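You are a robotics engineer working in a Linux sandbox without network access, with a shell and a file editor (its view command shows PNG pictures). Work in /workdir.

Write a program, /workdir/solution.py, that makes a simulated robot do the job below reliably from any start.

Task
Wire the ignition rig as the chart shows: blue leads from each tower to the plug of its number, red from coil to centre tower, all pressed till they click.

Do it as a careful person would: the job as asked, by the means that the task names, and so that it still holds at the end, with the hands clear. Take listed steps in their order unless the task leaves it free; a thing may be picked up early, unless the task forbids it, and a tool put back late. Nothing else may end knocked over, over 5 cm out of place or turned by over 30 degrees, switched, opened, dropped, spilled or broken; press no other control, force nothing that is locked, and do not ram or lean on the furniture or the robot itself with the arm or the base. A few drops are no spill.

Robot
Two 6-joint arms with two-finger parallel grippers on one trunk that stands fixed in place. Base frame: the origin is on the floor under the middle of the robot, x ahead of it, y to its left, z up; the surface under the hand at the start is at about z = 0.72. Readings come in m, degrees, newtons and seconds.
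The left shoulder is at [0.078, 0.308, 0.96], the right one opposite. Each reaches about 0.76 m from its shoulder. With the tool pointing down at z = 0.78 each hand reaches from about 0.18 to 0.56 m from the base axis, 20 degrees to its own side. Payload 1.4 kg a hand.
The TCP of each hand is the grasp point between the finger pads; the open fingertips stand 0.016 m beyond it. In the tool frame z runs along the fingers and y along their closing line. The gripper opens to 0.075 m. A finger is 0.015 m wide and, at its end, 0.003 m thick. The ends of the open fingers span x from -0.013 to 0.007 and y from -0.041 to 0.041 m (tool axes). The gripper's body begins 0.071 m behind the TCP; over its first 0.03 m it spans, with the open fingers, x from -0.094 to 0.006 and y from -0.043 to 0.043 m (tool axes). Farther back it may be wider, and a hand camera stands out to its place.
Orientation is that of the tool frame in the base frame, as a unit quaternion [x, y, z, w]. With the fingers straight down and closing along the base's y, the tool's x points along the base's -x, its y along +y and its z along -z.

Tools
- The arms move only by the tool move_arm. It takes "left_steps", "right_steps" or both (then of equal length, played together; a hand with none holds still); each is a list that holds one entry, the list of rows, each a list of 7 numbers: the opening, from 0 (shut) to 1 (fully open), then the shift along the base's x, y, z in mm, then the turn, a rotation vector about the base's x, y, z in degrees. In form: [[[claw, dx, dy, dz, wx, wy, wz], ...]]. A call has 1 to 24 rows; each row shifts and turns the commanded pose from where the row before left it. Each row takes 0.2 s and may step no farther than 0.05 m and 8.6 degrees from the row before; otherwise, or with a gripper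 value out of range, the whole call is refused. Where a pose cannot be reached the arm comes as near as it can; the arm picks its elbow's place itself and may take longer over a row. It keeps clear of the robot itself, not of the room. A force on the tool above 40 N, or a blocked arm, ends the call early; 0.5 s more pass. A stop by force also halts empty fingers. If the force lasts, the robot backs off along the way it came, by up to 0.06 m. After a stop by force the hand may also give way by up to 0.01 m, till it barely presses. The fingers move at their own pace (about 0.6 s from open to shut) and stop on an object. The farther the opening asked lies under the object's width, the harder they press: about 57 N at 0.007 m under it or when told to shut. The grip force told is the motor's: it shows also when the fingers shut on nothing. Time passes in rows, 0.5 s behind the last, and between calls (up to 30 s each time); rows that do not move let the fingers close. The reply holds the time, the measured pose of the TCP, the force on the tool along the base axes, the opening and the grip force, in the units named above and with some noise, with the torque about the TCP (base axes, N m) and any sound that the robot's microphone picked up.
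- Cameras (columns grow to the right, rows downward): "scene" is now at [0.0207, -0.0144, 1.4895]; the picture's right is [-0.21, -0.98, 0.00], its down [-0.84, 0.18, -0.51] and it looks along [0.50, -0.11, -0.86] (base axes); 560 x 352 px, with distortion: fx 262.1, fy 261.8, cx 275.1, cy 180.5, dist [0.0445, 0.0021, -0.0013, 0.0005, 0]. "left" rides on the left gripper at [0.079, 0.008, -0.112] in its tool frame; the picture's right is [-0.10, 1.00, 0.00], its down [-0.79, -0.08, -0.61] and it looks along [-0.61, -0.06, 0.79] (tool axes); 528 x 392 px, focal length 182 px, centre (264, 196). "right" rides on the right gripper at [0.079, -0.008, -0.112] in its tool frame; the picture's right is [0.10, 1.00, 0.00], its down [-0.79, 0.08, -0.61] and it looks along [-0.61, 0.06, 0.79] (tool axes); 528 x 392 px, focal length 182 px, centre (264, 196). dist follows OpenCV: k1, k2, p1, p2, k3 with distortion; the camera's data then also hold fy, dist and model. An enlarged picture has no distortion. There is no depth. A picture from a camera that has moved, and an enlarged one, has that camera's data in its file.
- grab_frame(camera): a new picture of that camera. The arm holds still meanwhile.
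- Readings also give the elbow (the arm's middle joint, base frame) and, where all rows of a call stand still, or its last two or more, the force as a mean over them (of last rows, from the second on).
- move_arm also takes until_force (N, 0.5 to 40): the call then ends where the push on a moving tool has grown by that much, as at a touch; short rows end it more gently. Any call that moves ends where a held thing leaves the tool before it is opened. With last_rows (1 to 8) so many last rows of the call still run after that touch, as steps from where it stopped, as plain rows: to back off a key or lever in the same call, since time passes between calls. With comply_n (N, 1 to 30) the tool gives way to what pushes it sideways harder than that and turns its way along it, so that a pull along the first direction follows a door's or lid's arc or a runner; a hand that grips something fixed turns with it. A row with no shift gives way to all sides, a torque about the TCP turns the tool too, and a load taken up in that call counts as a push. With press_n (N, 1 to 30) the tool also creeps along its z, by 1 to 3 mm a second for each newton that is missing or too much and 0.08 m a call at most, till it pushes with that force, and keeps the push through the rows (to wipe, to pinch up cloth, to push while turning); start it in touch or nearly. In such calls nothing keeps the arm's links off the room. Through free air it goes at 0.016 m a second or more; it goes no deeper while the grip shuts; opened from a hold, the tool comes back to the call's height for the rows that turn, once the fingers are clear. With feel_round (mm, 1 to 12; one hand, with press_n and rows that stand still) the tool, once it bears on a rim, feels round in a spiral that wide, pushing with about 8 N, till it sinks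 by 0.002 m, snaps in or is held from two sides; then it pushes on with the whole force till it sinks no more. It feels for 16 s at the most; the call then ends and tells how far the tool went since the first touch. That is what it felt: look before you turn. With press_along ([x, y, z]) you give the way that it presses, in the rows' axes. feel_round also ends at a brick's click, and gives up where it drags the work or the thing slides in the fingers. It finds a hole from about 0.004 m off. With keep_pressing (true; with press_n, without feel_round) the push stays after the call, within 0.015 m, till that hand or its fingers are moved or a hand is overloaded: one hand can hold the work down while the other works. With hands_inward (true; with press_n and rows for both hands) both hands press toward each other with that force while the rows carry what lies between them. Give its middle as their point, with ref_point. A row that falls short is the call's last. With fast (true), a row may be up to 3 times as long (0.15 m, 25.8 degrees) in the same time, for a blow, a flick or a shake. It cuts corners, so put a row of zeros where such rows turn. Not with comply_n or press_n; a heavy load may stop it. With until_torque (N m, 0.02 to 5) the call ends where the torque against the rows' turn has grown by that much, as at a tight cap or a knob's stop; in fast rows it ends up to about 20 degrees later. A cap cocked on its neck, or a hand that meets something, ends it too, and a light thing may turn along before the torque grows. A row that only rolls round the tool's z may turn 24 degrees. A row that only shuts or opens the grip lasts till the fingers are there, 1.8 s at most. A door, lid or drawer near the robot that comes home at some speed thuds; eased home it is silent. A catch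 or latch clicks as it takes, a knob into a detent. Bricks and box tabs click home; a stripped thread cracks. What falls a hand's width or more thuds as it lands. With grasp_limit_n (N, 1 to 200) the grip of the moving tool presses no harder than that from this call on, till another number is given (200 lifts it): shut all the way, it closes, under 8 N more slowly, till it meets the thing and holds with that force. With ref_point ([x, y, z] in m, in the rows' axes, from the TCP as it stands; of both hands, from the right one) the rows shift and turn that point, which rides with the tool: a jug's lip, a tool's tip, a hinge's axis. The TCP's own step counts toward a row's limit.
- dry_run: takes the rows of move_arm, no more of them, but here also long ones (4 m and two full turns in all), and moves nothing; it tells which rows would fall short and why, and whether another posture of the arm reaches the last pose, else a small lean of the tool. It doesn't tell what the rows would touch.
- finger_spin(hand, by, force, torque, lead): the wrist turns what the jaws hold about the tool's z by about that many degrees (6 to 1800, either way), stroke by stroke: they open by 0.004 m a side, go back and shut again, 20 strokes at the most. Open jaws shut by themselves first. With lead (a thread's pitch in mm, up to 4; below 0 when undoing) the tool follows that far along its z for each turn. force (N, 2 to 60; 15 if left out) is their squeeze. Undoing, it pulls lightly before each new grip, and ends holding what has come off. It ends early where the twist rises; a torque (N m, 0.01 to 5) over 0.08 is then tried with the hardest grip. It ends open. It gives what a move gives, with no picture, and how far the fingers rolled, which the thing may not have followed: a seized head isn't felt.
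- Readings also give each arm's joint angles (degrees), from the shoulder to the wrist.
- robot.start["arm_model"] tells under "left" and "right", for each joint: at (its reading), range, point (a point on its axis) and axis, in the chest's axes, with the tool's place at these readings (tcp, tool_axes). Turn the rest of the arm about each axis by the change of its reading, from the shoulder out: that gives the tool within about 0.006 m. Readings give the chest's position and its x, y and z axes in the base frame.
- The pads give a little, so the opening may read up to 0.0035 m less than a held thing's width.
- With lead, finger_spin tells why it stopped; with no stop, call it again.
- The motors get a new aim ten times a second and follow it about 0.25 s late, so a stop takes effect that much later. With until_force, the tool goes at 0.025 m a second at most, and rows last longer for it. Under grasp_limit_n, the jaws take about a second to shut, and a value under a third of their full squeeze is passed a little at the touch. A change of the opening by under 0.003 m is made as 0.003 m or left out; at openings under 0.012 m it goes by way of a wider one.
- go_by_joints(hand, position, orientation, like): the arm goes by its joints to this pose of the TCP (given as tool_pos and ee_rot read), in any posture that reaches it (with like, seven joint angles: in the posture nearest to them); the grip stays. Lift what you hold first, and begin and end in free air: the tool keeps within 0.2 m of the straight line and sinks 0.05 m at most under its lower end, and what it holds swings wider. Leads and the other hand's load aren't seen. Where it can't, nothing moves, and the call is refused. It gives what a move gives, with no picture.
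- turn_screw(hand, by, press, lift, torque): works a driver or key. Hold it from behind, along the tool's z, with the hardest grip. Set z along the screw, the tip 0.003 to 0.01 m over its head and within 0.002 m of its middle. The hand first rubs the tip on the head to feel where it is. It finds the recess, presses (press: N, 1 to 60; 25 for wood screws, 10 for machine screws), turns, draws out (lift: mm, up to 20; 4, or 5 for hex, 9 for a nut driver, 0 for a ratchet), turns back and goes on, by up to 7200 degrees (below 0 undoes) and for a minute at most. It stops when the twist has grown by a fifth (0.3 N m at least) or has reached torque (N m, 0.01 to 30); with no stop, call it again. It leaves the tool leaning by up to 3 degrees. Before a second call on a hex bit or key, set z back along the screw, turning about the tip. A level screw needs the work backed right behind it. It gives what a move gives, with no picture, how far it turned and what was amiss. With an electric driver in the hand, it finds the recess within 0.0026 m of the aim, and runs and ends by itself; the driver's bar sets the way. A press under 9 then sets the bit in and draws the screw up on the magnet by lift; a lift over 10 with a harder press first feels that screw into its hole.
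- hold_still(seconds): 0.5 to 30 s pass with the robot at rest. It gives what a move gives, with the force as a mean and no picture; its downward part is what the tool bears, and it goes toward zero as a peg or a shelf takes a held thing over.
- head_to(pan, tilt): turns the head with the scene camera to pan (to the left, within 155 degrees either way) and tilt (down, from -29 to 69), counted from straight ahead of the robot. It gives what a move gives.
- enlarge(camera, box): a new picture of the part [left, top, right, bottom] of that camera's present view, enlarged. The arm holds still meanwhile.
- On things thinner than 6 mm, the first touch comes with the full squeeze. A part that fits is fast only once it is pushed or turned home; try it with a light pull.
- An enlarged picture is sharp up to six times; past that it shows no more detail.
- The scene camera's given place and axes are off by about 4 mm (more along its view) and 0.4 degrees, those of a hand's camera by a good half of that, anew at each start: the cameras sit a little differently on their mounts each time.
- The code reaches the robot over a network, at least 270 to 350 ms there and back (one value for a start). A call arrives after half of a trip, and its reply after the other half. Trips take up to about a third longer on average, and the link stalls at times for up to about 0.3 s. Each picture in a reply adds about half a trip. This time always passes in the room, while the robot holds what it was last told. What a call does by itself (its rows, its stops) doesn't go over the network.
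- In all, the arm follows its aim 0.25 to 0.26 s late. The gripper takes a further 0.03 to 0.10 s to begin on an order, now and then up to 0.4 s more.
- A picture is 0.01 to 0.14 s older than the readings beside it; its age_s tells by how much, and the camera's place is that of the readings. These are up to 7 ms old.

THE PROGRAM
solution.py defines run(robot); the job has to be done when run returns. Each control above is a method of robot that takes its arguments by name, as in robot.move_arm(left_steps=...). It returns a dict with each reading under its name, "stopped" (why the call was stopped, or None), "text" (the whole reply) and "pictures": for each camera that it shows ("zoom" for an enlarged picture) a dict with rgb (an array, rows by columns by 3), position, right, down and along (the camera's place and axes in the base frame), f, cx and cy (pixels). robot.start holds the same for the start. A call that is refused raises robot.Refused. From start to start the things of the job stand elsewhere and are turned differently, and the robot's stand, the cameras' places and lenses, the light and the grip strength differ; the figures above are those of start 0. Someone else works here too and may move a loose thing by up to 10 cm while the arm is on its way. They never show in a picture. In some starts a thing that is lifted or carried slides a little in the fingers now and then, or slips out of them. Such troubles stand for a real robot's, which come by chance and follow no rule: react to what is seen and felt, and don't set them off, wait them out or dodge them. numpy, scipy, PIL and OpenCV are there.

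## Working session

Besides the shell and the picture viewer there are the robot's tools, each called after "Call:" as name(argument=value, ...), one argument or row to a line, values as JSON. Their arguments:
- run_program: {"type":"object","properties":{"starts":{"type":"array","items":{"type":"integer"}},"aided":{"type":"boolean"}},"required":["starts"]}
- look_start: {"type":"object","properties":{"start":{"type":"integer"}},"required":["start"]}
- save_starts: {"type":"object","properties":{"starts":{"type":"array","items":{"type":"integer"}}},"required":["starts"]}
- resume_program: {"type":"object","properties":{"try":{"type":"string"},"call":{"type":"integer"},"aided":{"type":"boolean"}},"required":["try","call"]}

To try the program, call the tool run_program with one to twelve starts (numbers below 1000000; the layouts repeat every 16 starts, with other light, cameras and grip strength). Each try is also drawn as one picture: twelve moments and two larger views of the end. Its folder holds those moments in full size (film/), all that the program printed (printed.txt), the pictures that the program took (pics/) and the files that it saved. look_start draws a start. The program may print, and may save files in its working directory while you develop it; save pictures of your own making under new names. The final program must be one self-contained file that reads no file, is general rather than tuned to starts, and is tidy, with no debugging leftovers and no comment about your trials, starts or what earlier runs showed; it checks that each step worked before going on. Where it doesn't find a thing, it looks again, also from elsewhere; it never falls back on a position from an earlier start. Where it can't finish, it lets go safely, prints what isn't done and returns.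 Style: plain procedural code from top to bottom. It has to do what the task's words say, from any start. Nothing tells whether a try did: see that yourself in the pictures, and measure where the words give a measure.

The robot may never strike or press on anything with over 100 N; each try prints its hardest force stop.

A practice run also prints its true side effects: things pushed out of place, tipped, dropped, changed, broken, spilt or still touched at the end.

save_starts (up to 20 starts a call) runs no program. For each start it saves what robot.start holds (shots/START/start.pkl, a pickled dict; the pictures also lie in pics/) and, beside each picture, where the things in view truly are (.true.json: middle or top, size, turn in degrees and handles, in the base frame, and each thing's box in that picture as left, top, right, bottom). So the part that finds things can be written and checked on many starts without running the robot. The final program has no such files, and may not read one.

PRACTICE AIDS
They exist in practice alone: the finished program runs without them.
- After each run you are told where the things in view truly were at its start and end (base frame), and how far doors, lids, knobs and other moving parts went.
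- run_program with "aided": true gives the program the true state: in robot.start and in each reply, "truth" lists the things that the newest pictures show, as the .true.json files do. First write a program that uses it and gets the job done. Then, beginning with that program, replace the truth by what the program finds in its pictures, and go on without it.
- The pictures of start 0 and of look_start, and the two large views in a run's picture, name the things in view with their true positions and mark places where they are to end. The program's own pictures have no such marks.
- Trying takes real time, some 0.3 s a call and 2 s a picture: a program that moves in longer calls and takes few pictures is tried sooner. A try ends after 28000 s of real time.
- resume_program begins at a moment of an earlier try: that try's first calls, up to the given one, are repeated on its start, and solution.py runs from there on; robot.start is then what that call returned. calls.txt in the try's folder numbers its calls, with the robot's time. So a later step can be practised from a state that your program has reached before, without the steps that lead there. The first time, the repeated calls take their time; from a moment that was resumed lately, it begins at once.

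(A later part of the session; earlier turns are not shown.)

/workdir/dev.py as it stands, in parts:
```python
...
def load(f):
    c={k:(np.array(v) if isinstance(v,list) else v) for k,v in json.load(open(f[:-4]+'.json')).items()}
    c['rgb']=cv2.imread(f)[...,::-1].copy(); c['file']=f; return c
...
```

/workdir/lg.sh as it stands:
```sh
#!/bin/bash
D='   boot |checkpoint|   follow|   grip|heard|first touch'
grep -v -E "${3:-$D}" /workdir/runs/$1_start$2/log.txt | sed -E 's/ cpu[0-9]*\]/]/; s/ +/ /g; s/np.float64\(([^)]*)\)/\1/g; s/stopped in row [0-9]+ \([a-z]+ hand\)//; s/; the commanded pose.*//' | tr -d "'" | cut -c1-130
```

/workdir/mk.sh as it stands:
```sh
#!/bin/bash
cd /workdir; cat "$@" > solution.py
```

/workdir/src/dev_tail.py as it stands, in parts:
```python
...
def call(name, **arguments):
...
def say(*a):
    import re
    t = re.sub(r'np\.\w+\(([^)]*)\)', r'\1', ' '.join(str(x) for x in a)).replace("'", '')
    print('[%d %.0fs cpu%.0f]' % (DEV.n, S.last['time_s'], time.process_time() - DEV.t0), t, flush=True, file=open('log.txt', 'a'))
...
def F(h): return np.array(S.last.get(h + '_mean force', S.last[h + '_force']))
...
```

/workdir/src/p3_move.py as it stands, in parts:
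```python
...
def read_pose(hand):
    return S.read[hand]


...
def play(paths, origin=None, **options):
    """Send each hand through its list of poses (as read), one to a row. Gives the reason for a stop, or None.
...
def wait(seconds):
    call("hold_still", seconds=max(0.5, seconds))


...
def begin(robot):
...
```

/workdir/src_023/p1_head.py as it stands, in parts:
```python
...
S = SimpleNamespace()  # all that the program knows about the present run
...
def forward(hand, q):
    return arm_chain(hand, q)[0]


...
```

```bash
cd /workdir; cat > t48.py <<'E'
from lib import *
L=pickle.load(open(f'runs/027_start{sys.argv[1]}/L.pkl','rb'))
for a,b in zip(map(int,sys.argv[2::2]),map(int,sys.argv[3::2])):
  for i,(tag,t,qc,q,f,tq,ja) in enumerate(L):
    if a<=i<b:
        e=np.degrees(qc)-ja[[0,1,3,4,5,6]]
        print(tag, '%.1f'%(t-L[i-1][1]), ' '.join('%5.2f'%x for x in e), '|', ' '.join('%5.1f'%x for x in (forward('right',q)[:3,3]-forward('right',qc)[:3,3])*1000), f)
E
python3 t48.py 1 4 29 141 170 195 220 270 282
```

```text
j0 1.0  0.05  0.10  0.10 -0.70 -0.70  0.30 |  -2.9  -1.7   0.1 [-3.8  0.6 -0.2]
j0 1.0  0.10  0.10  0.10 -0.70 -0.70  0.30 |  -2.9  -2.0   0.2 [-3.  -0.4 -1.1]
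j0 1.1  0.05  0.10  0.10 -0.70 -0.70  0.30 |  -2.9  -1.9   0.3 [-2.1  0.2 -0.7]
j0 1.1  0.10  0.10  0.10 -0.60 -0.70  0.30 |  -2.6  -2.2   0.3 [-4.3  1.   0. ]
j0 1.0  0.05  0.10  0.10 -0.60 -0.70  0.30 |  -2.5  -1.6   0.1 [-3.5  0.6 -0.7]
j0 1.0  0.00  0.10 -0.10 -0.50 -0.60  0.30 |  -2.6  -1.4  -0.0 [ 3.6 -1.7  1.6]
j0 1.1 -0.05  0.10  0.00 -0.40 -0.60  0.30 |  -2.3  -0.7  -0.2 [-4.2  1.2 -0.2]
j0 1.0 -0.10  0.10 -0.10 -0.40 -0.60  0.30 |  -2.2  -1.0  -0.4 [ 3.2 -0.9  3. ]
j0 1.1 -0.05  0.10  0.10 -0.40 -0.60  0.30 |  -1.2  -1.2   0.6 [-7.7  2.  -3.9]
j0 1.1  0.00  0.10  0.10 -0.40 -0.60  0.30 |  -1.6  -1.5   0.7 [-2.7  0.4 -0.9]
j0 1.1 -0.05  0.00  0.30 -0.40 -0.60  0.30 |  -0.7  -1.8   0.6 [-8.1  2.9 -3.1]
j0 1.1 -0.10  0.00  0.40 -0.40 -0.60  0.30 |  -0.3  -0.9   1.1 [1.4 0.2 1.6]
j0 1.1 -0.15  0.00  0.10 -0.40 -0.60  0.30 |  -1.4  -0.7  -0.0 [ 5.4 -0.8  2.2]
j0 1.0 -0.20  0.00  0.10 -0.40 -0.60  0.30 |  -1.4  -0.3  -0.0 [ 2.7 -0.4  2.3]
j0 1.0 -0.15  0.00  0.10 -0.40 -0.60  0.30 |  -1.5  -0.1  -0.1 [ 3.6 -0.6  2.5]
j0 1.1 -0.20  0.00  0.10 -0.40 -0.60  0.30 |  -1.1  -0.1  -0.1 [-2.8  1.7  0.2]
j0 1.0 -0.15  0.00  0.30 -0.40 -0.60  0.30 |  -0.7  -0.4   0.4 [-5.4  1.9 -1.4]
j0 1.0 -0.10  0.00  0.10 -0.40 -0.60  0.30 |  -1.2  -0.5  -0.2 [ 3.6 -0.2  2.3]
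j0 1.1 -0.05  0.10 -0.40 -0.30 -0.60  0.30 |  -2.9  -0.4  -2.3 [ 6.8 -2.7  3.4]
j0 1.1 -0.10  0.00 -0.40 -0.20 -0.60  0.30 |  -2.2  -0.4  -2.4 [-0.5 -0.2 -2.5]
j0 1.0 -0.05  0.00 -0.40 -0.20 -0.50  0.30 |  -2.4  -1.1  -2.4 [ 2.  -0.1 -0.1]
j0 1.1  0.00  0.00 -0.40 -0.20 -0.50  0.30 |  -2.5  -0.9  -2.2 [-0.7 -0.7 -1.7]
j0 1.0 -0.05  0.00 -0.30 -0.20 -0.50  0.30 |  -2.1  -1.1  -1.8 [-1.8  0.2 -2.3]
j0 1.1  0.00  0.00 -0.30 -0.20 -0.50  0.30 |  -2.1  -1.0  -1.9 [-2.7  0.  -2. ]
wait 2.8  0.00  0.10 -0.30 -0.20 -0.50  0.30 |  -2.0  -1.0  -1.6 [-1.99 -0.08 -2.27]
start 1.5 -0.10  0.30 -0.20 -0.40 -1.50  0.50 |  -2.9  -2.1  -0.6 [-9.3  6.4 -4. ]
wait 1.3  0.00  0.10  0.30 -0.40 -0.60  0.50 |  -1.7  -1.3   0.9 [-9.68  7.36 -4.51]
wait 1.4  0.00  0.00  0.30 -0.40 -0.60  0.50 |  -1.7  -1.3   0.9 [-9.08  6.67 -3.92]
wait 1.4  0.00  0.00  0.30 -0.40 -0.60  0.50 |  -1.6  -1.3   1.0 [-8.36  6.12 -3.15]
j0 1.1  0.05  0.00  0.40 -0.40 -0.60  0.50 |  -1.4  -1.6   0.9 [-0.8 -0.3  1.3]
j0 1.0  0.00  0.00  0.40 -0.40 -0.60  0.40 |  -1.5  -1.4   0.8 [-0.3 -1.1  1.3]
j0 1.1  0.05  0.10 -0.30 -0.40 -0.60  0.40 |  -2.4  -1.0  -2.8 [-0.5  0.1 -1. ]
j0 1.0  0.20  0.00 -0.10 -0.30 -0.20  0.40 |  -2.2  -1.7  -1.4 [-7.1  4.1 -4.3]
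j0 1.0  0.25  0.00 -0.40 -0.30 -0.20  0.40 |  -3.0  -2.1  -3.0 [-0.9  1.3 -1.7]
j0 1.1  0.20  0.10 -0.80 -0.10 -0.20  0.30 |  -2.8  -1.5  -4.2 [ 9.1 -6.8  3.6]
j0 1.0  0.15  0.10 -0.80 -0.10 -0.20  0.30 |  -2.5  -1.1  -4.2 [ 2.8 -1.7 -0.1]
j0 1.3 -0.00  0.10 -0.40 -0.10 -0.20  0.40 |  -1.5  -0.5  -2.4 [-4.9  3.2 -3.6]
j0 1.0 -0.05  0.00  0.50 -0.20 -0.20  0.40 |   0.0  -0.9   1.8 [-10.3   7.5  -4.9]
j0 1.2  0.00 -0.20  0.80 -0.20 -0.20  0.40 |   0.3  -1.4   2.3 [-8.9  6.5 -3.5]
j0 1.0 -0.05 -0.30  0.90 -0.20 -0.20  0.40 |   1.2  -0.8   2.2 [-7.6  6.1 -2.5]
j0 1.1 -0.10 -0.10 -0.50 -0.10 -0.20  0.30 |  -0.8   0.8  -4.1 [10.3 -6.4  3.8]
j0 1.0 -0.05  0.00 -0.60 -0.10 -0.20  0.30 |  -1.0   0.9  -4.7 [10.4 -8.2  3.1]
j0 1.1 -0.10 -0.20  0.10 -0.20 -0.20  0.40 |   0.1   0.5  -1.6 [-5.5  5.1 -4.2]
j0 1.0 -0.05 -0.50  1.20 -0.20 -0.20  0.40 |   1.7  -1.3   2.3 [-9.4  7.4 -4.9]
j0 1.1 -0.20 -0.30  0.40 -0.20 -0.20  0.30 |   1.0   0.3  -1.0 [ 7.  -4.9  2.9]
j0 1.1 -0.15 -0.30  0.20 -0.20 -0.20  0.30 |   0.2  -0.2  -1.8 [ 4.8 -3.6  1.5]
j0 1.0 -0.20 -0.40  1.00 -0.20 -0.20  0.40 |   1.9  -0.3   1.3 [-8.5  5.4 -4.2]
j0 1.1 -0.05 -0.30  0.60 -0.20 -0.20  0.40 |   0.6  -1.1  -0.3 [ 5.3 -2.3  3.2]
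j0 1.2  0.10 -0.10 -0.40 -0.10 -0.20  0.30 |  -1.5  -0.7  -3.9 [-2.3  1.7 -2.3]
j0 1.1  0.05 -0.10 -0.20 -0.10 -0.20  0.30 |  -1.4  -0.9  -2.4 [ 7.8 -6.5  3.6]
j0 1.0  0.10 -0.10  0.00 -0.10 -0.20  0.30 |  -1.0  -1.4  -1.7 [-4.3  2.2 -2.5]
j0 1.1  0.05 -0.10  0.00 -0.10 -0.20  0.20 |  -0.8  -1.0  -1.3 [ 7.7 -5.8  2.6]
j0 1.1  0.10 -0.20  0.90 -0.10 -0.20  0.20 |   0.3  -2.2   3.0 [ 1.9 -2.2  2.7]
wait 2.8  0.10 -0.10  0.40 -0.10 -0.20  0.20 |  -0.1  -1.4   0.8 [ 3.71 -3.36  2.68]
j2 1.1 -0.10  0.60 -0.60  0.10 -0.20  0.20 |  -1.1   1.0   1.8 [-9.9  6.7 -5.1]
j2 1.1  0.00  0.30 -0.20  0.10 -0.20  0.20 |  -1.0  -0.7   2.0 [-10.4   8.1  -4.4]
j2 1.1  0.00 -0.40  1.50 -0.30 -0.20  0.20 |   1.4  -1.9   4.6 [-2.7  1.2  0.2]
j2 1.2  0.00 -0.20 -0.20 -0.20 -0.20  0.20 |  -1.3  -0.1  -4.0 [ 2.7 -1.8 -1.6]
j2 1.0  0.00 -0.20  0.30 -0.20 -0.20  0.20 |  -0.2  -1.0  -1.1 [-3.1  2.4 -2.5]
j2 1.0 -0.10 -0.20  0.00 -0.20 -0.20  0.20 |  -0.2   0.3  -1.8 [ 7.5 -6.5  3.8]
j2 1.1 -0.10 -0.30  0.50 -0.20 -0.20  0.20 |   0.5  -0.2  -0.0 [-5.3  3.5 -5. ]
j2 1.2 -0.10 -0.30  1.20 -0.30 -0.20  0.20 |   1.2  -0.8   3.3 [0.3 0.4 2. ]
j2 1.1  0.00 -0.50  1.30 -0.40 -0.20  0.20 |   1.2  -1.3   2.8 [-11.2   6.8  -4.8]
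j2 1.0  0.00 -0.50  1.20 -0.40 -0.20  0.20 |   1.1  -1.1   1.3 [ 4.5 -2.8  2.5]
j2 1.0  0.00 -0.50  1.00 -0.50 -0.20  0.20 |   0.7  -0.8   0.1 [-6.5  4.7 -3. ]
j2 1.2  0.00 -0.70  1.00 -0.60 -0.20  0.20 |   0.4  -0.8  -1.4 [ 7.1 -5.9  1.1]
j2 1.3  0.00 -0.50  0.20 -0.70 -0.10  0.20 |  -1.1   0.7  -5.0 [ 9.3 -6.5  2. ]
j2 1.1 -0.10 -0.40  0.30 -0.50 -0.20  0.20 |  -0.6   0.3  -2.9 [-3.9  3.4 -3.8]
j2 1.0  0.00 -0.30  0.10 -0.50 -0.10  0.20 |  -1.1   0.3  -3.3 [ 8.6 -6.2  4.1]
j2 1.0 -0.10 -0.50  1.50 -0.60 -0.20  0.20 |   1.0  -0.4   2.8 [-8.9  5.7 -3.9]
j2 1.1 -0.10 -0.50  1.30 -0.60 -0.20  0.20 |   0.8  -0.3   1.8 [-8.6  6.7 -4.6]
j2 1.1  0.10 -0.40  0.40 -0.60 -0.10  0.20 |  -1.1  -0.6  -3.0 [-2.4  1.4 -3.7]
j2 1.1 -0.10  0.40 -1.50  0.40 -0.10  0.20 |  -1.1   0.9  -4.9 [11.2 -8.   4. ]
j2 1.1  0.00  0.10  0.10  0.40 -0.10  0.20 |   1.0  -1.2   1.8 [ 1.6 -2.1  2.1]
j2 1.0  0.00  0.10 -0.20  0.40 -0.10  0.20 |   1.0  -0.6   0.3 [-7.3  6.7 -3.5]
j2 1.2  0.00  0.10 -0.50  0.40 -0.10  0.20 |   0.3  -0.3  -1.6 [-6.7  5.9 -4.5]
j2 1.0 -0.10  0.00 -0.80  0.40 -0.10  0.10 |   0.2   0.3  -3.8 [ 9.  -7.8  3.4]
j2 1.1 -0.10  0.30 -1.40  0.50 -0.10  0.10 |  -0.9   0.8  -4.4 [-2.9  1.5 -2.2]
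wait 2.8 -0.10  0.20 -0.30  0.40 -0.10  0.10 |   0.5  -0.4   0.8 [-6.96  5.28 -4.09]
stroke 2.3  0.00 -0.02  0.52 -0.00  0.30  0.10 |   0.8   0.2   3.7 [ 1.  -1.1  2.2]
wait 1.8  0.00  0.08  0.22 -0.00  0.30  0.10 |   0.2   0.1   2.1 [ 1.96 -1.77  2.68]
stroke 2.3  0.00  0.60 -1.34  0.10  0.30  0.10 |  -2.3   2.0  -1.8 [ 7.3 -5.   3.2]
wait 1.8  0.00  0.60 -1.64  0.30  0.30  0.10 |  -1.9   2.1  -2.9 [ 5.87 -5.13  2.87]
stroke 2.2  0.07  0.60 -0.59  0.40  0.30  0.10 |  -0.2   0.7   3.4 [-0.5 -1.2  2. ]
wait 1.9 -0.03  0.60 -0.69  0.40  0.20  0.10 |  -0.3   0.8   3.1 [ 0.44 -1.09  2.18]
stroke 2.2  0.08  0.15  0.28  0.10  0.20  0.10 |  -0.2  -0.6   4.2 [-6.4  3.5 -2.3]
wait 2.0  0.08  0.15  0.28 -0.00  0.20  0.10 |  -0.1  -0.4   4.1 [-4.72  2.77 -1.14]
stroke 2.3  0.22  0.78 -1.26 -0.00  0.30  0.10 |  -3.4   0.6   0.1 [ 1.7 -1.9  2. ]
wait 1.8  0.22  0.78 -1.26 -0.00  0.20  0.10 |  -3.3   0.8  -0.1 [-0.34 -0.14  1.  ]
stroke 2.4  0.15  0.68 -1.37  0.20  0.20  0.10 |  -2.7   1.2  -1.9 [-4.5  2.8 -3.6]
wait 1.8  0.15  0.48 -0.67  0.10  0.30  0.10 |  -1.6   0.1   1.4 [-8.63  6.04 -3.91]
```

```bash
cd /workdir; cat t27.py t39.py; ls runs/026_start2 | grep keep_1[01] | tail -20 | tr '\n' ' '; python3 t27.py 026 2 1098 1107 1121 1127; cp v/a.png v/b.png;  python3 t42.py 026 0 183 187 189 353 355 379 381 405
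```

```text
from lib import *
ims=[];lab=[]
r,s=sys.argv[1:3]
for n in sys.argv[3:]:
    f=glob.glob(f'runs/{r}_start{s}/keep_{int(n):04d}_*.pkl')[0]
    V,B=kept(f)[:2]
    for k in range(3):
        if k<len(V): ims.append(draw_boot(V[k],B,size=260,half=0.045)); lab.append(n+V[k].camera)
        else: ims.append(np.zeros((260,260,3),np.uint8)); lab.append('')
sheet(ims,6,labels=lab)
from lib import *
ims=[];lab=[]
for a in sys.argv[1:]:
    r,s,n=a.split(':')
    f=glob.glob(f'runs/{r}_start{s}/keep_{int(n):04d}_*.pkl')[0]
    V=kept(f)[0]
    for v in (V if isinstance(V,list) else [V]):
        ims.append((255*(cv2.resize(v.rgb,(480,356))/255.)**0.6).astype(np.uint8)); lab.append(a+v.camera)
sheet(ims,4,labels=lab)
keep_1059_pin.pkl keep_1061_pin.pkl keep_1063_pin.pkl keep_1065_pin.pkl keep_1068_pin.pkl keep_1070_pin.pkl keep_1073_pin.pkl keep_1075_pin.pkl keep_1078_pin.pkl keep_1080_pin.pkl keep_1082_pin.pkl keep_1084_pin.pkl keep_1086_pin.pkl keep_1098_hand.pkl keep_1101_hand.pkl keep_1104_hand.pkl keep_1107_hand.pkl keep_1121_hand.pkl keep_1124_hand.pkl keep_1127_hand.pkl 
```

View /workdir/v/b.png

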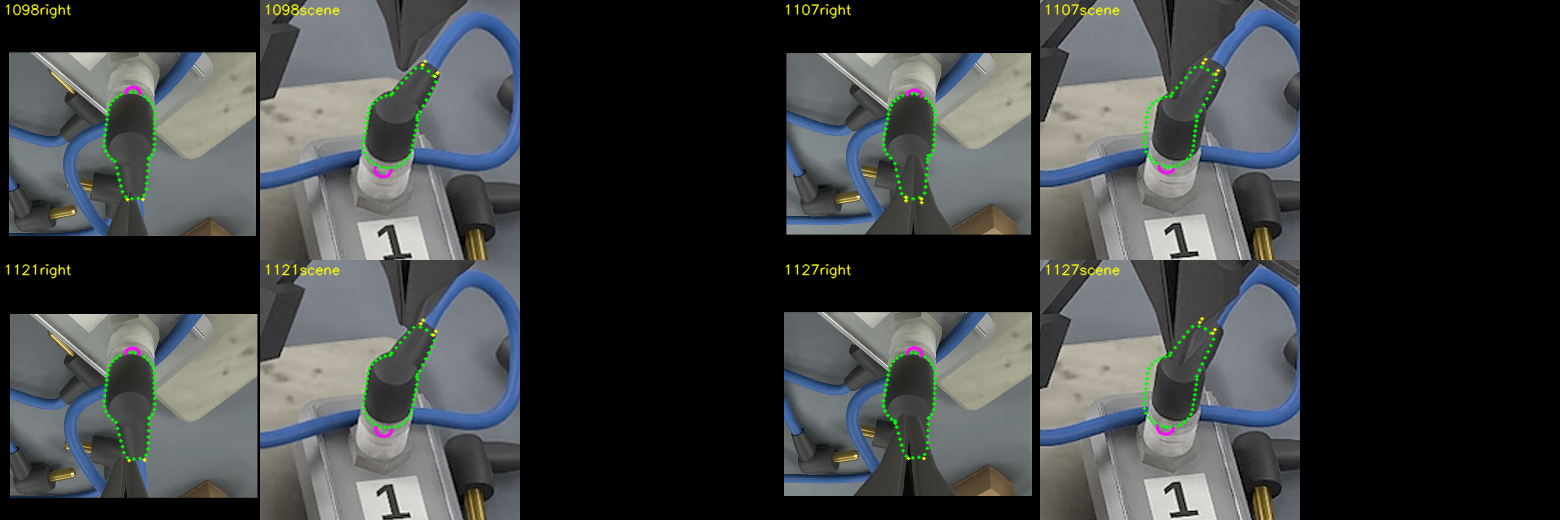

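View /workdir/v/a.png

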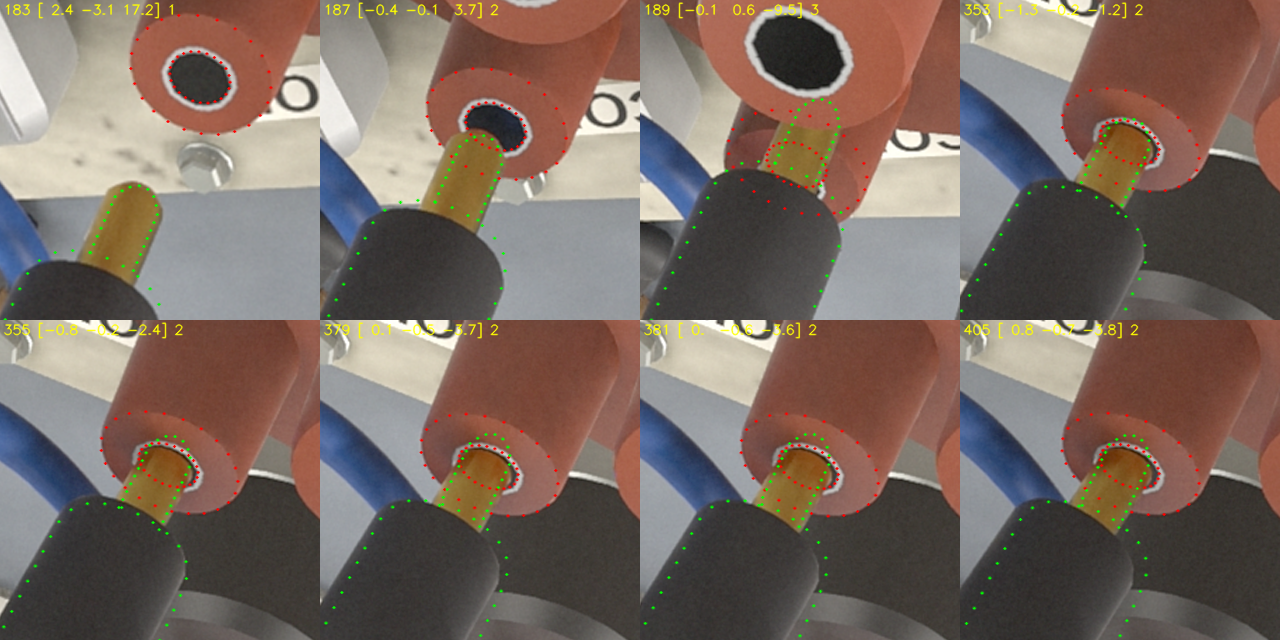

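```bash
cd /workdir; ls runs/026_start2/film; python3 -c "
import cv2
im=cv2.imread('runs/026_start2/film.png'); print(im.shape); h=im.shape[0]; cv2.imwrite('v/a.png', im[int(h*0.55):])"; tail -3 runs/026_start2/printed.txt
```

```text
00_0s.png
01_31s.png
02_96s.png
03_147s.png
04_223s.png
05_318s.png
06_491s.png
07_677s.png
08_834s.png
09_975s.png
10_1201s.png
11_1402s.png
(1000, 1280, 3)
plugged 1 time 1402 calls 1132
```

View /workdir/v/a.png

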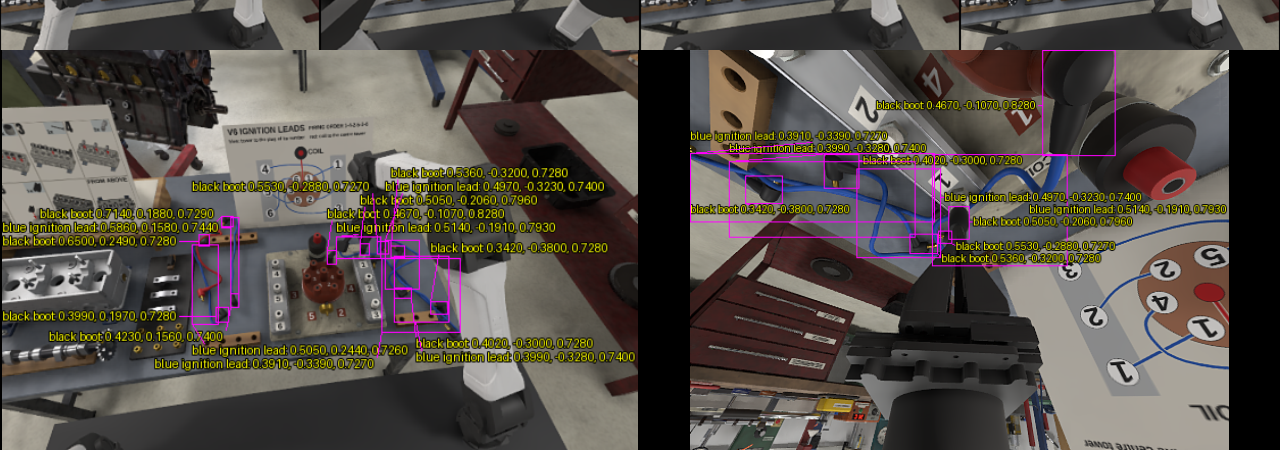

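```bash
cd /workdir; python3 t42.py 026 2 796 800 858 942 1021 1027 1084 1086
```

```text
(no output)
```

View /workdir/v/a.png

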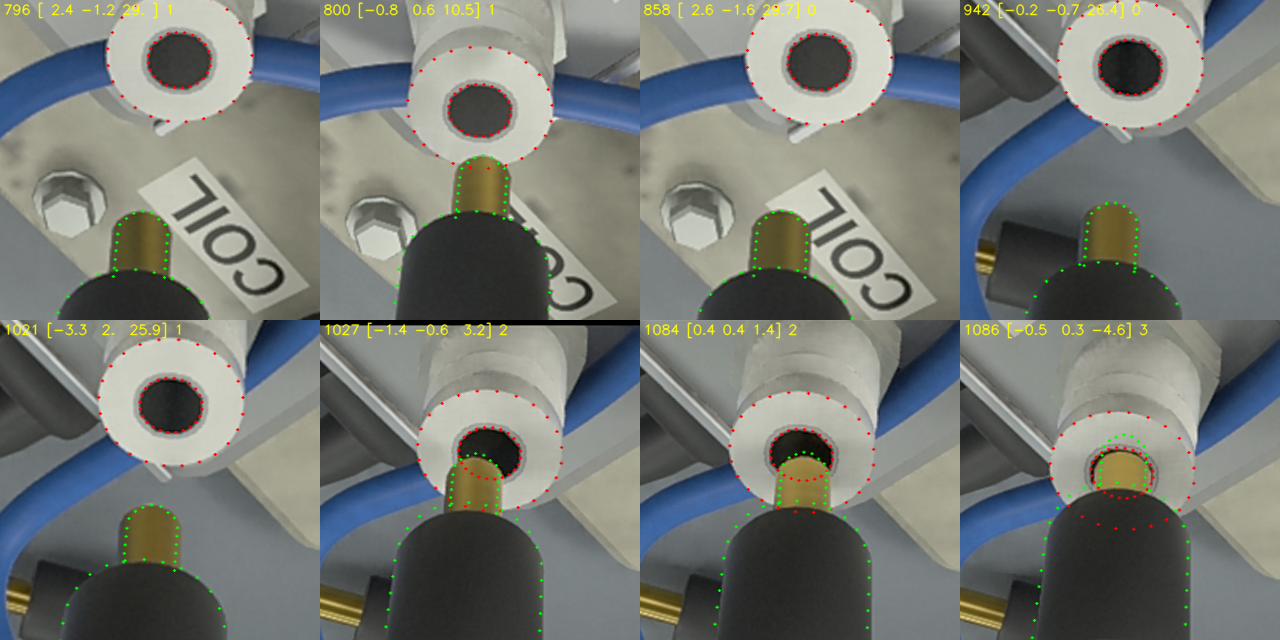

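```bash
cd /workdir; for s in 0 1 2 3 4 5 6 7; do echo "== $s"; ./lg.sh 026 $s 'xxxx' | awk '/ seat (left|right)/{name=$4" "$5" "$6" "$(NF-2)$(NF-1)$NF} / press /{name="PRESS "$4" "$5} / push /{$1="";$2="";$3=""; buf=buf" |"$0} /snap/{buf=buf" SNAP"} /eased|seat failed| press |inspect| seat /{ if(buf!="") print nm": "buf; buf=""; nm=name}' | sed 's/  */ /g; s/\[ /[/g' | cut -c1-330; done
```

```text
== 0
left tower 1 23.-31.-10.]: | 6 [-5.5 5.5 -9.4] [-1. 1. 2.] | 11 [-6.4 7.6 -13.4] [1. -0. 13.] | 15 [-8.5 7.6 -15.9] [-4. 4. 18.] | 19 [-9.6 9.7 -19.5] [-2. 4. 22.]
PRESS tower 1: | 6 [3.2 4. -5. ] [6. -4. 8.] | 11 [-5.4 17.5 -22.2] [4. -5. 8.]
left tower 1 26.-30.-8.]: | 6 [-1.3 0.6 -2.2] [-3. 3. 5.] | 11 [-4.1 1.8 -5.4] [2. -2. 12.] | 15 [-5.2 2.1 -7.7] [0. -1. 16.] | 19 [-7.6 3.3 -11.8] [5. -4. 21.] | 22 [-8.6 4.1 -15.3] [5. -4. 23.]
PRESS tower 1: | 6 [-4.8 5.5 -4.2] [-2. 4. 1.] | 11 [-6.6 7.8 -6.4] [6. -6. 10.] | 16 [-7. 9. -8.7] [5. -5. 14.] | 20 [-7. 10.7 -11.4] [-0. 0. 16.] | 24 [-7.5 12.5 -14.4] [4. -5. 23.] | 28 [-7.6 14.3 -20.5] [6. -7. 25.] | 32 [-7.8 15.2 -24.2] [8. -7. 31.] | 35 [-0.8 9.2 -8.9] [-2. 3. 14.]
left tower 1 37.-10.-5.]: | 6 [-1.4 -0.4 -2. ] [2. -1. 8.] | 11 [-3.8 0.7 -5.7] [2. -0. 13.] | 15 [-6.2 2.9 -10. ] [4. -1. 17.] | 19 [-7. 4.5 -14. ] [-1. 2. 21.] | 22 [-8.3 6. -19.4] [2. -2. 22.]
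== 1
left tower 1 [48.4.-1.]: | 6 [1.3 1.9 -5.9] [-1. -0. 5.] | 11 [1.6 3.7 -9.1] [1. -1. 15.] | 15 [1.7 4.4 -11.7] [-2. 1. 18.] | 19 [1.8 5.8 -14.3] [-5. 1. 24.] | 22 [0.8 7. -17.3] [-1. 2. 26.]
PRESS tower 1: | 6 [0.1 1. -1.1] [-7. 9. 6.] | 11 [-0.2 2.3 -2.7] [-1. 2. 14.] | 16 [-1.7 5.5 -7.3] [2. -2. 19.] SNAP | 20 [-2.2 7.2 -12.7] [2. -2. 22.]
right plug 1 2.-19.-3.]: | 6 [-0.8 0.3 -0.3] [0. -1. 5.] | 11 [-1.1 0.8 -3. ] [-2. -1. 6.] | 15 [-1.4 0.5 -6.1] [-5. -2. 13.] | 19 [-1.7 0.5 -7.6] [-3. -2. 19.] | 22 [-2.2 0.4 -8.8] [-2. -2. 26.]
PRESS plug 1: | 6 [0. -0.4 0.1] [-3. 0. 4.] | 11 [-1. -0.5 -0.7] [4. 1. 12.] | 16 [-1.2 0.5 -2. ] [-5. -0. 14.] SNAP | 20 [-1.5 0.3 -6.1] [-5. -0. 11.]
right plug 2 [-38.-2.-1.]: | 6 [-1.1 -1.6 -0.9] [-1. -0. 4.] | 11 [-2. -3.1 -2. ] [-0. 3. 8.] | 15 [-3.4 -4.1 -3.5] [4. 5. 5.] | 19 [-5.4 -4.4 -5.6] [2. 4. 14.] | 22 [-6.7 -5.2 -8.3] [4. 8. 18.]
PRESS plug 2: | 6 [-0.5 -0.2 -0.1] [-2. -2. 10.] | 11 [-1.3 -1.4 -0.7] [-3. -0. 13.] | 16 [-3. -2. -1.8] [1. 1. 18.] | 20 [-8.4 -4.1 -6.1] [1. -0. 15.] SNAP | 24 [-11.8 -6. -10.3] [4. 3. 16.]
left tower 2 [-20.-14.12.]: | 6 [-2.3 -1.4 -4.5] [-0. 2. 4.] | 11 [-3.4 -0.8 -7.7] [2. -3. 12.] | 15 [-3.1 -0.2 -11. ] [-3. 5. 16.] SNAP | 19 [-4. 0.6 -15.9] [-1. 4. 20.]
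left plug 5 [-17.-20.4.]: | 6 [-1.3 0. -0.2] [-2. 2. 7.] | 11 [-2.6 1.2 -4.2] [-1. 1. 8.] | 15 [-3.2 2.9 -7.9] [3. -2. 13.] | 19 [-3.2 3.9 -11.3] [-2. 0. 16.] SNAP | 22 [-4.4 5.8 -15.4] [1. -2. 18.]
right tower 5 9.-20.-3.]: | 6 [-0.7 0.5 -0.1] [-4. -2. 7.] | 11 [-0.8 1.4 -2.2] [2. 0. 10.] | 15 [-1.1 1.3 -5.1] [-2. -2. 15.] | 19 [-1.7 1.3 -6.1] [-1. -2. 22.] | 22 [-3.8 0.5 -7.9] [0. -0. 26.]
== 2
left tower 1 27.-29.-12.]: | 6 [0.5 1.1 -3.6] [8. -6. 7.] | 11 [0.2 3.1 -7.1] [-3. 1. 11.] | 15 [-0.4 4.5 -11.4] [3. -3. 14.] SNAP | 19 [-1.5 5.4 -16.5] [-3. 1. 21.]
right plug 1 1.-19.2.]: | 6 [-0.9 1.2 -2.3] [6. 1. 8.] | 11 [-1.6 2. -5.9] [3. -0. 10.] | 15 [-2.3 2.1 -8.5] [3. -2. 20.] | 19 [-4.5 1.1 -11.5] [2. 1. 24.] | 22 [-5.2 1.5 -14.3] [-2. -2. 27.]
PRESS plug 1: | 6 [-0.6 0.4 -0.5] [6. 1. 12.] | 11 [-1. 0.4 -1.2] [2. 0. 17.] | 16 [-1.4 0.2 -2.1] [2. -0. 20.] | 20 [-3.7 0.6 -4.6] [2. -1. 27.] | 24 [-4.8 0.8 -6.8] [3. -1. 28.] | 28 [-5.7 0.4 -10.2] [4. -0. 33.] | 32 [-1.5 1.6 -2.1] [-2. -1. 15.]
== 3
left tower 1 [57.14.9.]: | 6 [0.5 1. -2.4] [9. -6. 6.] | 11 [2.9 3.5 -8.9] [5. -4. 12.] | 15 [3.3 5.1 -13.2] [2. -3. 18.] SNAP | 19 [2.2 6.1 -18.8] [-2. -1. 19.]
right plug 1 [-43.-13.5.]: | 6 [-0.5 -2.6 -2.2] [-1. 0. 8.] | 11 [-0.6 -5. -6. ] [1. 3. 13.] | 15 [-0.7 -5.1 -8.3] [0. 3. 17.] | 19 [-0.9 -5.8 -9.5] [-1. 3. 24.] | 22 [-3. -5.4 -11.2] [-1. 3. 28.]
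PRESS plug 1: | 6 [0.2 1.4 -0.3] [-6. 0. 11.] | 11 [0.9 2.7 -2.8] [-2. 0. 14.] SNAP | 16 [0.5 2.9 -7.5] [4. 0. 17.]
right plug 2 1.-20.0.]: | 6 [-0.3 -1. -1.3] [-6. 1. 9.] | 11 [-0.7 -1. -4.3] [-2. 1. 9.] | 15 [-1.3 0.1 -6.1] [-2. 0. 19.] | 19 [-1.8 0.4 -7.2] [-2. -1. 22.] | 22 [-2.6 -0.8 -8.2] [-2. 0. 25.]
PRESS plug 2: | 6 [0.2 0. 0.2] [-5. -2. 8.] | 11 [-0.6 -1.1 -0.5] [0. -0. 14.] | 16 [-0.5 -1.3 -2.4] [-5. -0. 15.] SNAP | 20 [-0.5 -2.4 -5.8] [2. 2. 17.]
== 4
left tower 1 [44.8.1.]: | 6 [0.5 1.9 -2.4] [3. 1. 6.] | 11 [0.5 3.8 -5.9] [-8. -3. 12.] | 15 [0.6 4.5 -8.7] [-9. -4. 16.] | 19 [0.6 5.3 -10.1] [4. -2. 23.] | 22 [0.8 5.5 -10.7] [2. -2. 26.]
PRESS tower 1: | 6 [-0.1 0.7 -0.7] [4. 1. 9.] | 11 [-0.9 1.7 -2. ] [4. 1. 16.] SNAP | 16 [0.7 4.2 -7.8] [0. -1. 13.]
right plug 1 51.-12.-5.]: | 6 [-2.5 -0. -4.1] [5. 4. 2.] | 11 [-5. -1.8 -10.9] [5. 4. 7.] | 15 [-7.7 -2.6 -17.2] [4. 1. 12.] | 19 [-9.9 -4.2 -22.4] [7. 6. 19.] | 22 [-4.5 1.1 -13.3] [-9. -12. 10.]
== 5
right plug 1 [-18.-12.-3.]: | 6 [-0.5 0.4 -1.7] [-9. -2. 6.] | 11 [-0.7 0.4 -6.9] [4. 1. 11.] | 15 [-0.9 0.2 -9.9] [-4. -1. 19.] | 19 [-1.7 -2.3 -12. ] [1. 2. 26.] | 22 [-2. -3. -14.2] [-5. 3. 28.]
PRESS plug 1: | 6 [0.2 -0.4 -0.2] [-9. -2. 6.] | 11 [-0. -2. -1.3] [4. 1. 15.] | 16 [-0.2 -1.5 -4.1] [4. 1. 18.] SNAP | 20 [-0.7 -1.8 -6.9] [-4. -1. 24.]
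left tower 1 42.-18.-14.]: | 6 [1.5 1.4 -4.7] [7. -3. 7.] | 11 [1.7 2.8 -7.6] [-6. 4. 15.] | 15 [0.7 3.5 -10. ] [-4. 2. 19.] | 19 [-1.6 4.7 -14.6] [-2. 2. 26.] | 22 [-3. 5.2 -20.2] [2. 0. 27.]
== 6
left tower 1 46.-28.-14.]: | 6 [0.5 1.5 -3.1] [-2. 2. 6.] | 11 [-0.5 3.7 -9.6] [0. -1. 11.] | 15 [-0.5 6.3 -15.2] [3. -3. 15.] SNAP | 19 [-0.8 8.2 -23. ] [-2. 1. 20.]
right plug 1 49.-29.-13.]: | 6 [-0.9 -1.2 -0.8] [-2. -0. 7.] | 11 [-3.6 -3.2 -5.7] [3. 0. 6.] | 15 [-6.7 -4.8 -11.5] [3. 2. 11.] SNAP | 19 [-9.2 -5.2 -17.6] [11. 2. 8.]
left tower 2 [41.1.-5.]: | 6 [-0.1 1.7 -2.3] [1. -2. 9.] | 11 [-1.7 4. -6.6] [0. -1. 14.] | 15 [-4.5 5.5 -11.3] [-1. 2. 16.] | 19 [-2. 10.1 -20.5] [2. -4. 14.] | 22 [4.1 6.5 -14.6] [-2. 3. 8.]
PRESS tower 2: | 6 [-0.2 1.3 -0.9] [-1. -1. 10.] | 11 [-1.5 3. -4.5] [-0. -1. 17.] SNAP | 16 [-6.5 4.7 -14.1] [-1. 3. 18.]
== 7
left tower 1 [-50.-9.6.]: | 6 [-0.9 -1.7 -7.1] [3. -6. 5.] | 11 [-3.5 -3.2 -12.7] [-1. 2. 15.] SNAP | 15 [-5.6 -4.1 -19.4] [-2. 5. 19.]
right plug 1 [-43.11.-5.]: | 6 [0.3 -1.9 -2.7] [2. 0. 6.] | 11 [-1.5 -4.7 -9.2] [3. 2. 9.] | 15 [-2.7 -3.5 -11.9] [-1. 0. 16.] | 19 [-5. -4.2 -15.8] [2. -0. 21.] | 22 [-7. -4.7 -20.7] [4. -1. 22.]
PRESS plug 1: | 6 [-1.3 -0.1 -0.8] [-5. -1. 11.] | 11 [-3.6 -0. -3.1] [1. 1. 17.] | 16 [-5.6 -1. -7. ] [-2. 1. 20.] SNAP | 20 [-8.9 0. -11.6] [3. -1. 23.]
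right plug 2 [-30.-25.2.]: | 6 [2.2 -1.7 -3.3] [5. -1. 6.] | 11 [2.9 -4.2 -6.7] [-7. 3. 10.] | 15 [2.6 -4.9 -8.3] [-7. 4. 19.] | 19 [2.9 -5.1 -9.7] [4. 0. 24.] | 22 [2.7 -5.5 -11.3] [-3. 4. 26.]
left tower 2 [-44.-27.7.]: | 6 [-0.3 -1.3 -1.6] [-1. 3. 5.] | 11 [-1.3 -2.9 -7.5] [1. 4. 9.] | 15 [-1.9 -3.2 -10.9] [2. -2. 19.] | 19 [-2.6 -2.9 -15.4] [1. 4. 22.] | 22 [-3.5 -2.6 -18.8] [2. -1. 26.]
```

```bash
cd /workdir; for s in 0 5 6 7; do echo "=== $s"; ./lg.sh 026 $s '   boot |checkpoint|   follow|   grip|first touch|   pin|   sunk|   top|   push|hover|waits|way|options|take None|plan cost|set up' | sed -E 's/\[([0-9]+) [0-9]+s\]/\1/; s/the force on the tool passed its limit//; s/\(the readings.*//; s/\{left.*\} cost//' | cut -c1-70 | awk '{printf "%s | ", $0} NR%6==0 {print ""}' ; echo; done
```

```text
=== 0
52 JOB (tower 1, plug 1) | 70 pick [0.0499 0.2499 0.7249] left | 81 scan [(0.6, 234)]  | 81 take cost 6.9 True [40. 20.] | 90 scan [(0.74, 240)]  | 90 take cost 0.1 False [-10. 20.] | 
107 closed 0.0104 | 120 scan [(0.8, 300)]  | 120 take cost 5.2 False [-20. 30.] | 144 closed 0.009 | 147 seat left tower 1  0.7 [ 23. -31. -10.] | 194 eased False [-10.9 4. -20.8] [-5. 6. 6.] | 
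196 press tower 1 0.7 | 223 press tower 1 0.7 | 250 press tower 1 0.6 | 281 seat failed | 282 STOP :  at 40 N  | 283 STOP :  at 42 N  | 
293 scan []  | 293 take cost inf | 302 scan [(0.64, 258)]  | 302 take cost 5.7 False [50. 0.] | 318 scan [(0.85, 282)]  | 318 take cost 1.3 False [30. 30.] | 
337 closed 0.0108 | 340 seat left tower 1  4.1 [ 26. -30. -8.] | 484 eased False [-1.2 -5.1 -7.8] [-7. 10. 8.] | 486 press tower 1 1.1 | 521 STOP :  at 40 N  | 523 press tower 1 0.7 | 
550 press tower 1 0.7 | 577 seat failed | 578 STOP :  at 43 N  | 579 STOP :  at 45 N  | 589 scan []  | 589 take cost inf | 
598 scan [(0.7, 282)]  | 598 take cost 2.4 True [40. 0.] | 607 scan [(0.82, 240)]  | 607 take cost 0.0 False [40. 10.] | 627 closed 0.0104 | 630 seat left tower 1  7.5 [ 37. -10. -5.] | 
770 eased False [-2.3 -3.6 -7.9] [-4. 9. 14.] | 772 press tower 1 1.3 | 807 press tower 1 0.7 | 841 press tower 1 0.7 | 867 seat failed | 878 scan [(0.9, 240)]  | 
878 take cost 1.8 False [30. 0.] | 895 closed 0.0108 | 898 regrip [left] | 908 scan [(0.72, 282)]  | 908 take cost 0.4 False [30. 30.] | 930 closed 0.0112 | 
933 seat left tower 1  7.6 [ 23. -29. -7.] | 1062 TIME | 
=== 5
52 JOB (tower 1, plug 1) | 72 pick [ 0.0802 -0.1997 0.7248] right | 82 scan [(0.75, 282), (0.74, 306), (0.59, 300)] tangled | 82 take tangled | 109 pick [ 0.1099 -0.2 0.725 ] right | 118 scan [(0.79, 306), (0.7, 288), (0.72, 258)] tangled | 
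118 take tangled | 144 pick [ 0.0802 -0.1396 0.7251] right | 154 scan [(0.77, 168), (0.81, 288)]  | 154 take cost 0.7 False [-30. 30.] | 174 closed 0.0104 | 187 scan [(0.7, 270)]  | 
187 take cost 4.4 False [-80. -15.] | 207 closed 0.0104 | 210 seat left tower 1  5.5 [-32. -28. 8.] | 215 STOP : the arm was blocked | 215 seat failed | 215 seat right plug 1  9.0 [-83. 13. -8.] | 
223 STOP :  at 40 N  | 233 STOP :  at 40 N  | 236 seat failed | 236 regrip [right] | 239 STOP :  at 44 N  | 241 STOP :  at 40 N  | 
250 scan []  | 250 take cost inf | 259 scan [(0.75, 276)]  | 259 take cost 0.2 False [-20. 10.] | 275 closed 0.0107 | 278 seat left tower 1  6.8 [-39. -25. 7.] | 
414 seat failed | 414 regrip [left] | 427 scan [(0.81, 240)]  | 427 take cost 0.8 False [50. 10.] | 449 closed 0.0104 | 452 seat right plug 1  5.8 [-18. -12. -3.] | 
473 eased False [ -0.9 -1.7 -14.8] [ 3. 3. 10.] | 475 press plug 1 0.1 | 492 {heard: snap} | 495 seat left tower 1  4.2 [ 46. -10. -7.] | 633 seat failed | 633 seat left tower 1  7.7 [ 44. -11. -7.] | 
784 seat failed | 784 seat left tower 1  12.1 [ 43. -15. -12.] | 935 seat failed | 935 seat left tower 1  18.0 [ 42. -18. -14.] | 960 eased False [ -5.3 -5.3 -14.1] [-7. 9. 11.] | 962 press tower 1 0.6 | 
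983 {heard: snap} | 992 TIME | 
=== 6
49 JOB (tower 1, plug 1) | 72 pick [0.1103 0.2497 0.7247] None | 93 pick [ 0.1398 -0.2301 0.725 ] right | 103 scan [(0.75, 294), (0.79, 306)]  | 103 take cost 0.1 False [50. 30.] | 123 closed 0.0102 | 
135 scan [(0.77, 198)]  | 135 take cost 10.4 False [30. 0.] | 144 scan [(0.81, 270)]  | 144 take cost 7.5 True [80. 20.] | 153 scan [(0.77, 270)]  | 153 take cost 6.5 False [80. 20.] | 
169 closed 0.0095 | 172 regrip [right] | 181 scan [(0.77, 300), (0.67, 276)] tangled | 181 take tangled | 211 pick [0.0498 0.2502 0.7249] left | 222 scan [(0.69, 306), (0.89, 294)]  | 
222 take cost 4.6 True [20. 20.] | 231 scan [(0.77, 300), (0.81, 294)]  | 231 take cost 2.5 False [50. 30.] | 249 closed 0.0095 | 264 scan [(0.8, 288)]  | 264 take cost 0.6 False [50. 30.] | 
283 closed 0.0099 | 286 seat left tower 1  3.1 [ 46. -28. -14.] | 400 {heard: snap} | 401 eased True [ 2.9 -0.7 -20. ] [-9. 7. 5.] | 405 seat right plug 1  2.3 [ 49. -29. -13.] | 476 {heard: snap} | 
477 eased True [ -1.1 0.9 -19.2] [-8. 2. 6.] | 489 inspect [102, 84] | 489 JOB (tower 2, plug 2) | 510 pick [0.0496 0.2502 0.7253] left | 512 {heard: thud} | 519 scan [(0.83, 120)]  | 
519 take cost 2.3 False [-40. 20.] | 539 closed 0.0102 | 552 scan [(0.87, 294)]  | 552 take cost 2.8 False [-80. 10.] | 572 closed 0.0109 | 575 seat left tower 2  9.2 [-80. -12. 3.] | 
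717 seat failed | 717 regrip [left] | 731 scan [(0.72, 174)]  | 731 take cost 2.8 False [40. 0.] | 754 closed 0.0099 | 757 seat left tower 2  11.7 [41. 1. -5.] | 
850 STOP : the arm was blocked | 851 eased False [ 5.8 3. -18.1] [-8. 10. 10.] | 853 press tower 2 2.3 | 878 {heard: snap} | 882 seat right plug 2  8.8 [-77. -24. 18.] | 885 seat right plug 2  11.5 [-87. -21. 20.] | 
888 regrip [right] | 895 seated [0.3 0.14] | 899 seated [0.28] | 905 seated [0.35] | 910 pull 4 2.3 [-5. 9. -3.] 0.0105 | 911 pull 8 4.8 [ -6. 9. -10.] 0.0105 | 
912 pull 12 7.8 [ -3. 4. -15.] 0.0105 | 913 pull 16 12.4 [-11. 16. -19.] 0.0105 | 914 pull 12 12.2 [ -3. 5. -17.] 0.0105 | 915 pull 16 14.4 [ 2. -3. -21.] 0.0105 | 916 pull 20 16.9 [ -8. 10. -26.] 0.0105 | 917 STOP : the arm was blocked | 
917 {heard: pop} | 917 pull 24 15.8 [-11. 14. -23.] 0.0105 | 918 pull 28 186.7 [-7. 9. -0.] 0.0102 | 923 TIME | 
=== 7
60 JOB (tower 1, plug 1) | 79 pick [0.1098 0.2205 0.7247] left | 89 scan [(0.85, 180), (0.56, 72)]  | 89 take cost 3.5 True [-40. -15.] | 97 scan [(0.81, 294), (0.7, 300)]  | 97 take cost 1.7 False [-40. -15.] | 
112 closed 0.01 | 126 scan []  | 126 take cost inf | 135 scan [(0.52, 216)]  | 135 take cost 1.5 False [-50. 10.] | 155 closed 0.0098 | 
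158 seat left tower 1  3.3 [-50. -9. 6.] | 194 {heard: snap} | 195 eased True [ 2.9 -3.2 -14.5] [ 3. -8. 7.] | 199 seat right plug 1  2.6 [-43. 11. -5.] | 221 eased False [ 1.2 -1. -15.1] [-3. 0. 9.] | 223 press plug 1 0.9 | 
239 {heard: snap} | 251 inspect [288, 216] | 251 JOB (tower 2, plug 2) | 277 pick [0.1096 0.1914 0.7242] left | 287 scan [(0.83, 192)]  | 287 take cost 4.5 True [10. 20.] | 
296 scan [(0.8, 90)]  | 296 take cost 6.2 False [180. 0.] | 311 closed 0.01 | 324 scan []  | 324 take cost inf | 333 scan [(0.66, 60)]  | 
333 take cost 10.7 False [-60. -15.] | 342 scan [(0.71, 294)]  | 342 take cost 7.3 False [-30. 30.] | 363 closed 0.0104 | 366 regrip [right] | 379 scan [(0.85, 228)]  | 
379 take cost 2.2 True [20. 30.] | 388 scan [(0.56, 294)]  | 388 take cost 0.5 False [-30. 30.] | 402 closed 0.0108 | 403 seat left tower 2  2.0 [-30. -30. 6.] | 408 STOP : the arm was blocked | 
408 seat failed | 408 seat left tower 2  6.0 [-41. -25. 7.] | 546 seat failed | 546 seat right plug 2  9.1 [-30. -25. 2.] | 686 eased False [ 1.1 -0.7 -10.8] [ 3. -0. 4.] | 687 press plug 2 0.7 | 
707 press plug 2 0.1 | 721 press plug 2 0.1 | 744 seat failed | 748 STOP :  at 40 N  | 755 scan []  | 755 take cost inf | 
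764 scan [(0.68, 264)]  | 764 take cost 3.6 True [30. 30.] | 772 scan [(0.87, 276)]  | 772 take cost 1.2 False [ 0. 30.] | 791 closed 0.0156 | 800 scan [(0.89, 282)]  | 
800 take cost 1.0 False [40. 30.] | 816 closed 0.0096 | 818 seat right plug 2  12.7 [ 39. -33. -7.] | 858 seat failed | 858 seat left tower 2  16.7 [-44. -27. 7.] | 915 eased False [ 5.7 -6.1 -11.9] [-2. 5. 5.] | 
917 press tower 2 0.7 | 923 TIME | 
```

```bash
cd /workdir; cat > src/e16.py <<'E'
def run(robot):
    begin(robot)
    hand = 'right'
    def go(qs, prev):
        play({hand: forward(hand, np.array(qs))}, forward(hand, prev)); return np.array(qs[-1])
    def note(tag, qc):
        say(tag, ' '.join('%5.2f' % x for x in np.degrees(qc) - np.array(S.last[hand + '_joint angles'])[[0, 1, 3, 4, 5, 6]]), '|', ' '.join('%5.1f' % x for x in (read_pose(hand)[:3, 3] - forward(hand, qc)[:3, 3]) * 1000), F(hand).round())
    q0 = np.radians([-35, 50, 32, 55, 70, 10])
    T = forward(hand, q0)
    r = call('go_by_joints', hand=hand, position=T[:3, 3].tolist(), orientation=Rotation.from_matrix(T[:3, :3]).as_quat().tolist())
    qc = q0.copy(); wait(1); note('start', qc)
    for _ in range(10): qc = go([qc], qc); note('zero', qc)
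    for _ in range(6): qc = go([qc] * 6, qc); note('zero6', qc)
    for _ in range(6): wait(1); note('wait', qc)
    d = np.radians([1, 1.5, 1.5, 0, 0, 0]); t = q0
    for k in range(8):
        qc = go([t - d / 2, t - d, t - d, t - 0.75 * d, t - 0.5 * d, t - 0.25 * d, t], qc); note('stroke', qc)
    for k in range(8):
        qc = go([t - d / 2, t - d, t - d, t - 0.75 * d, t - 0.5 * d, t - 0.25 * d, t, t, t, t], qc); note('stroke+3', qc)
    d = np.radians([0.15, 0, 0, 0, 0, 0])
    for k in range(12):
        qc = go([t + d * (k % 2)], qc); note('ab', qc)
E
./mk.sh src/p[1-9]_*.py src/dev_tail.py src/e16.py
```

```text
(no output)
```

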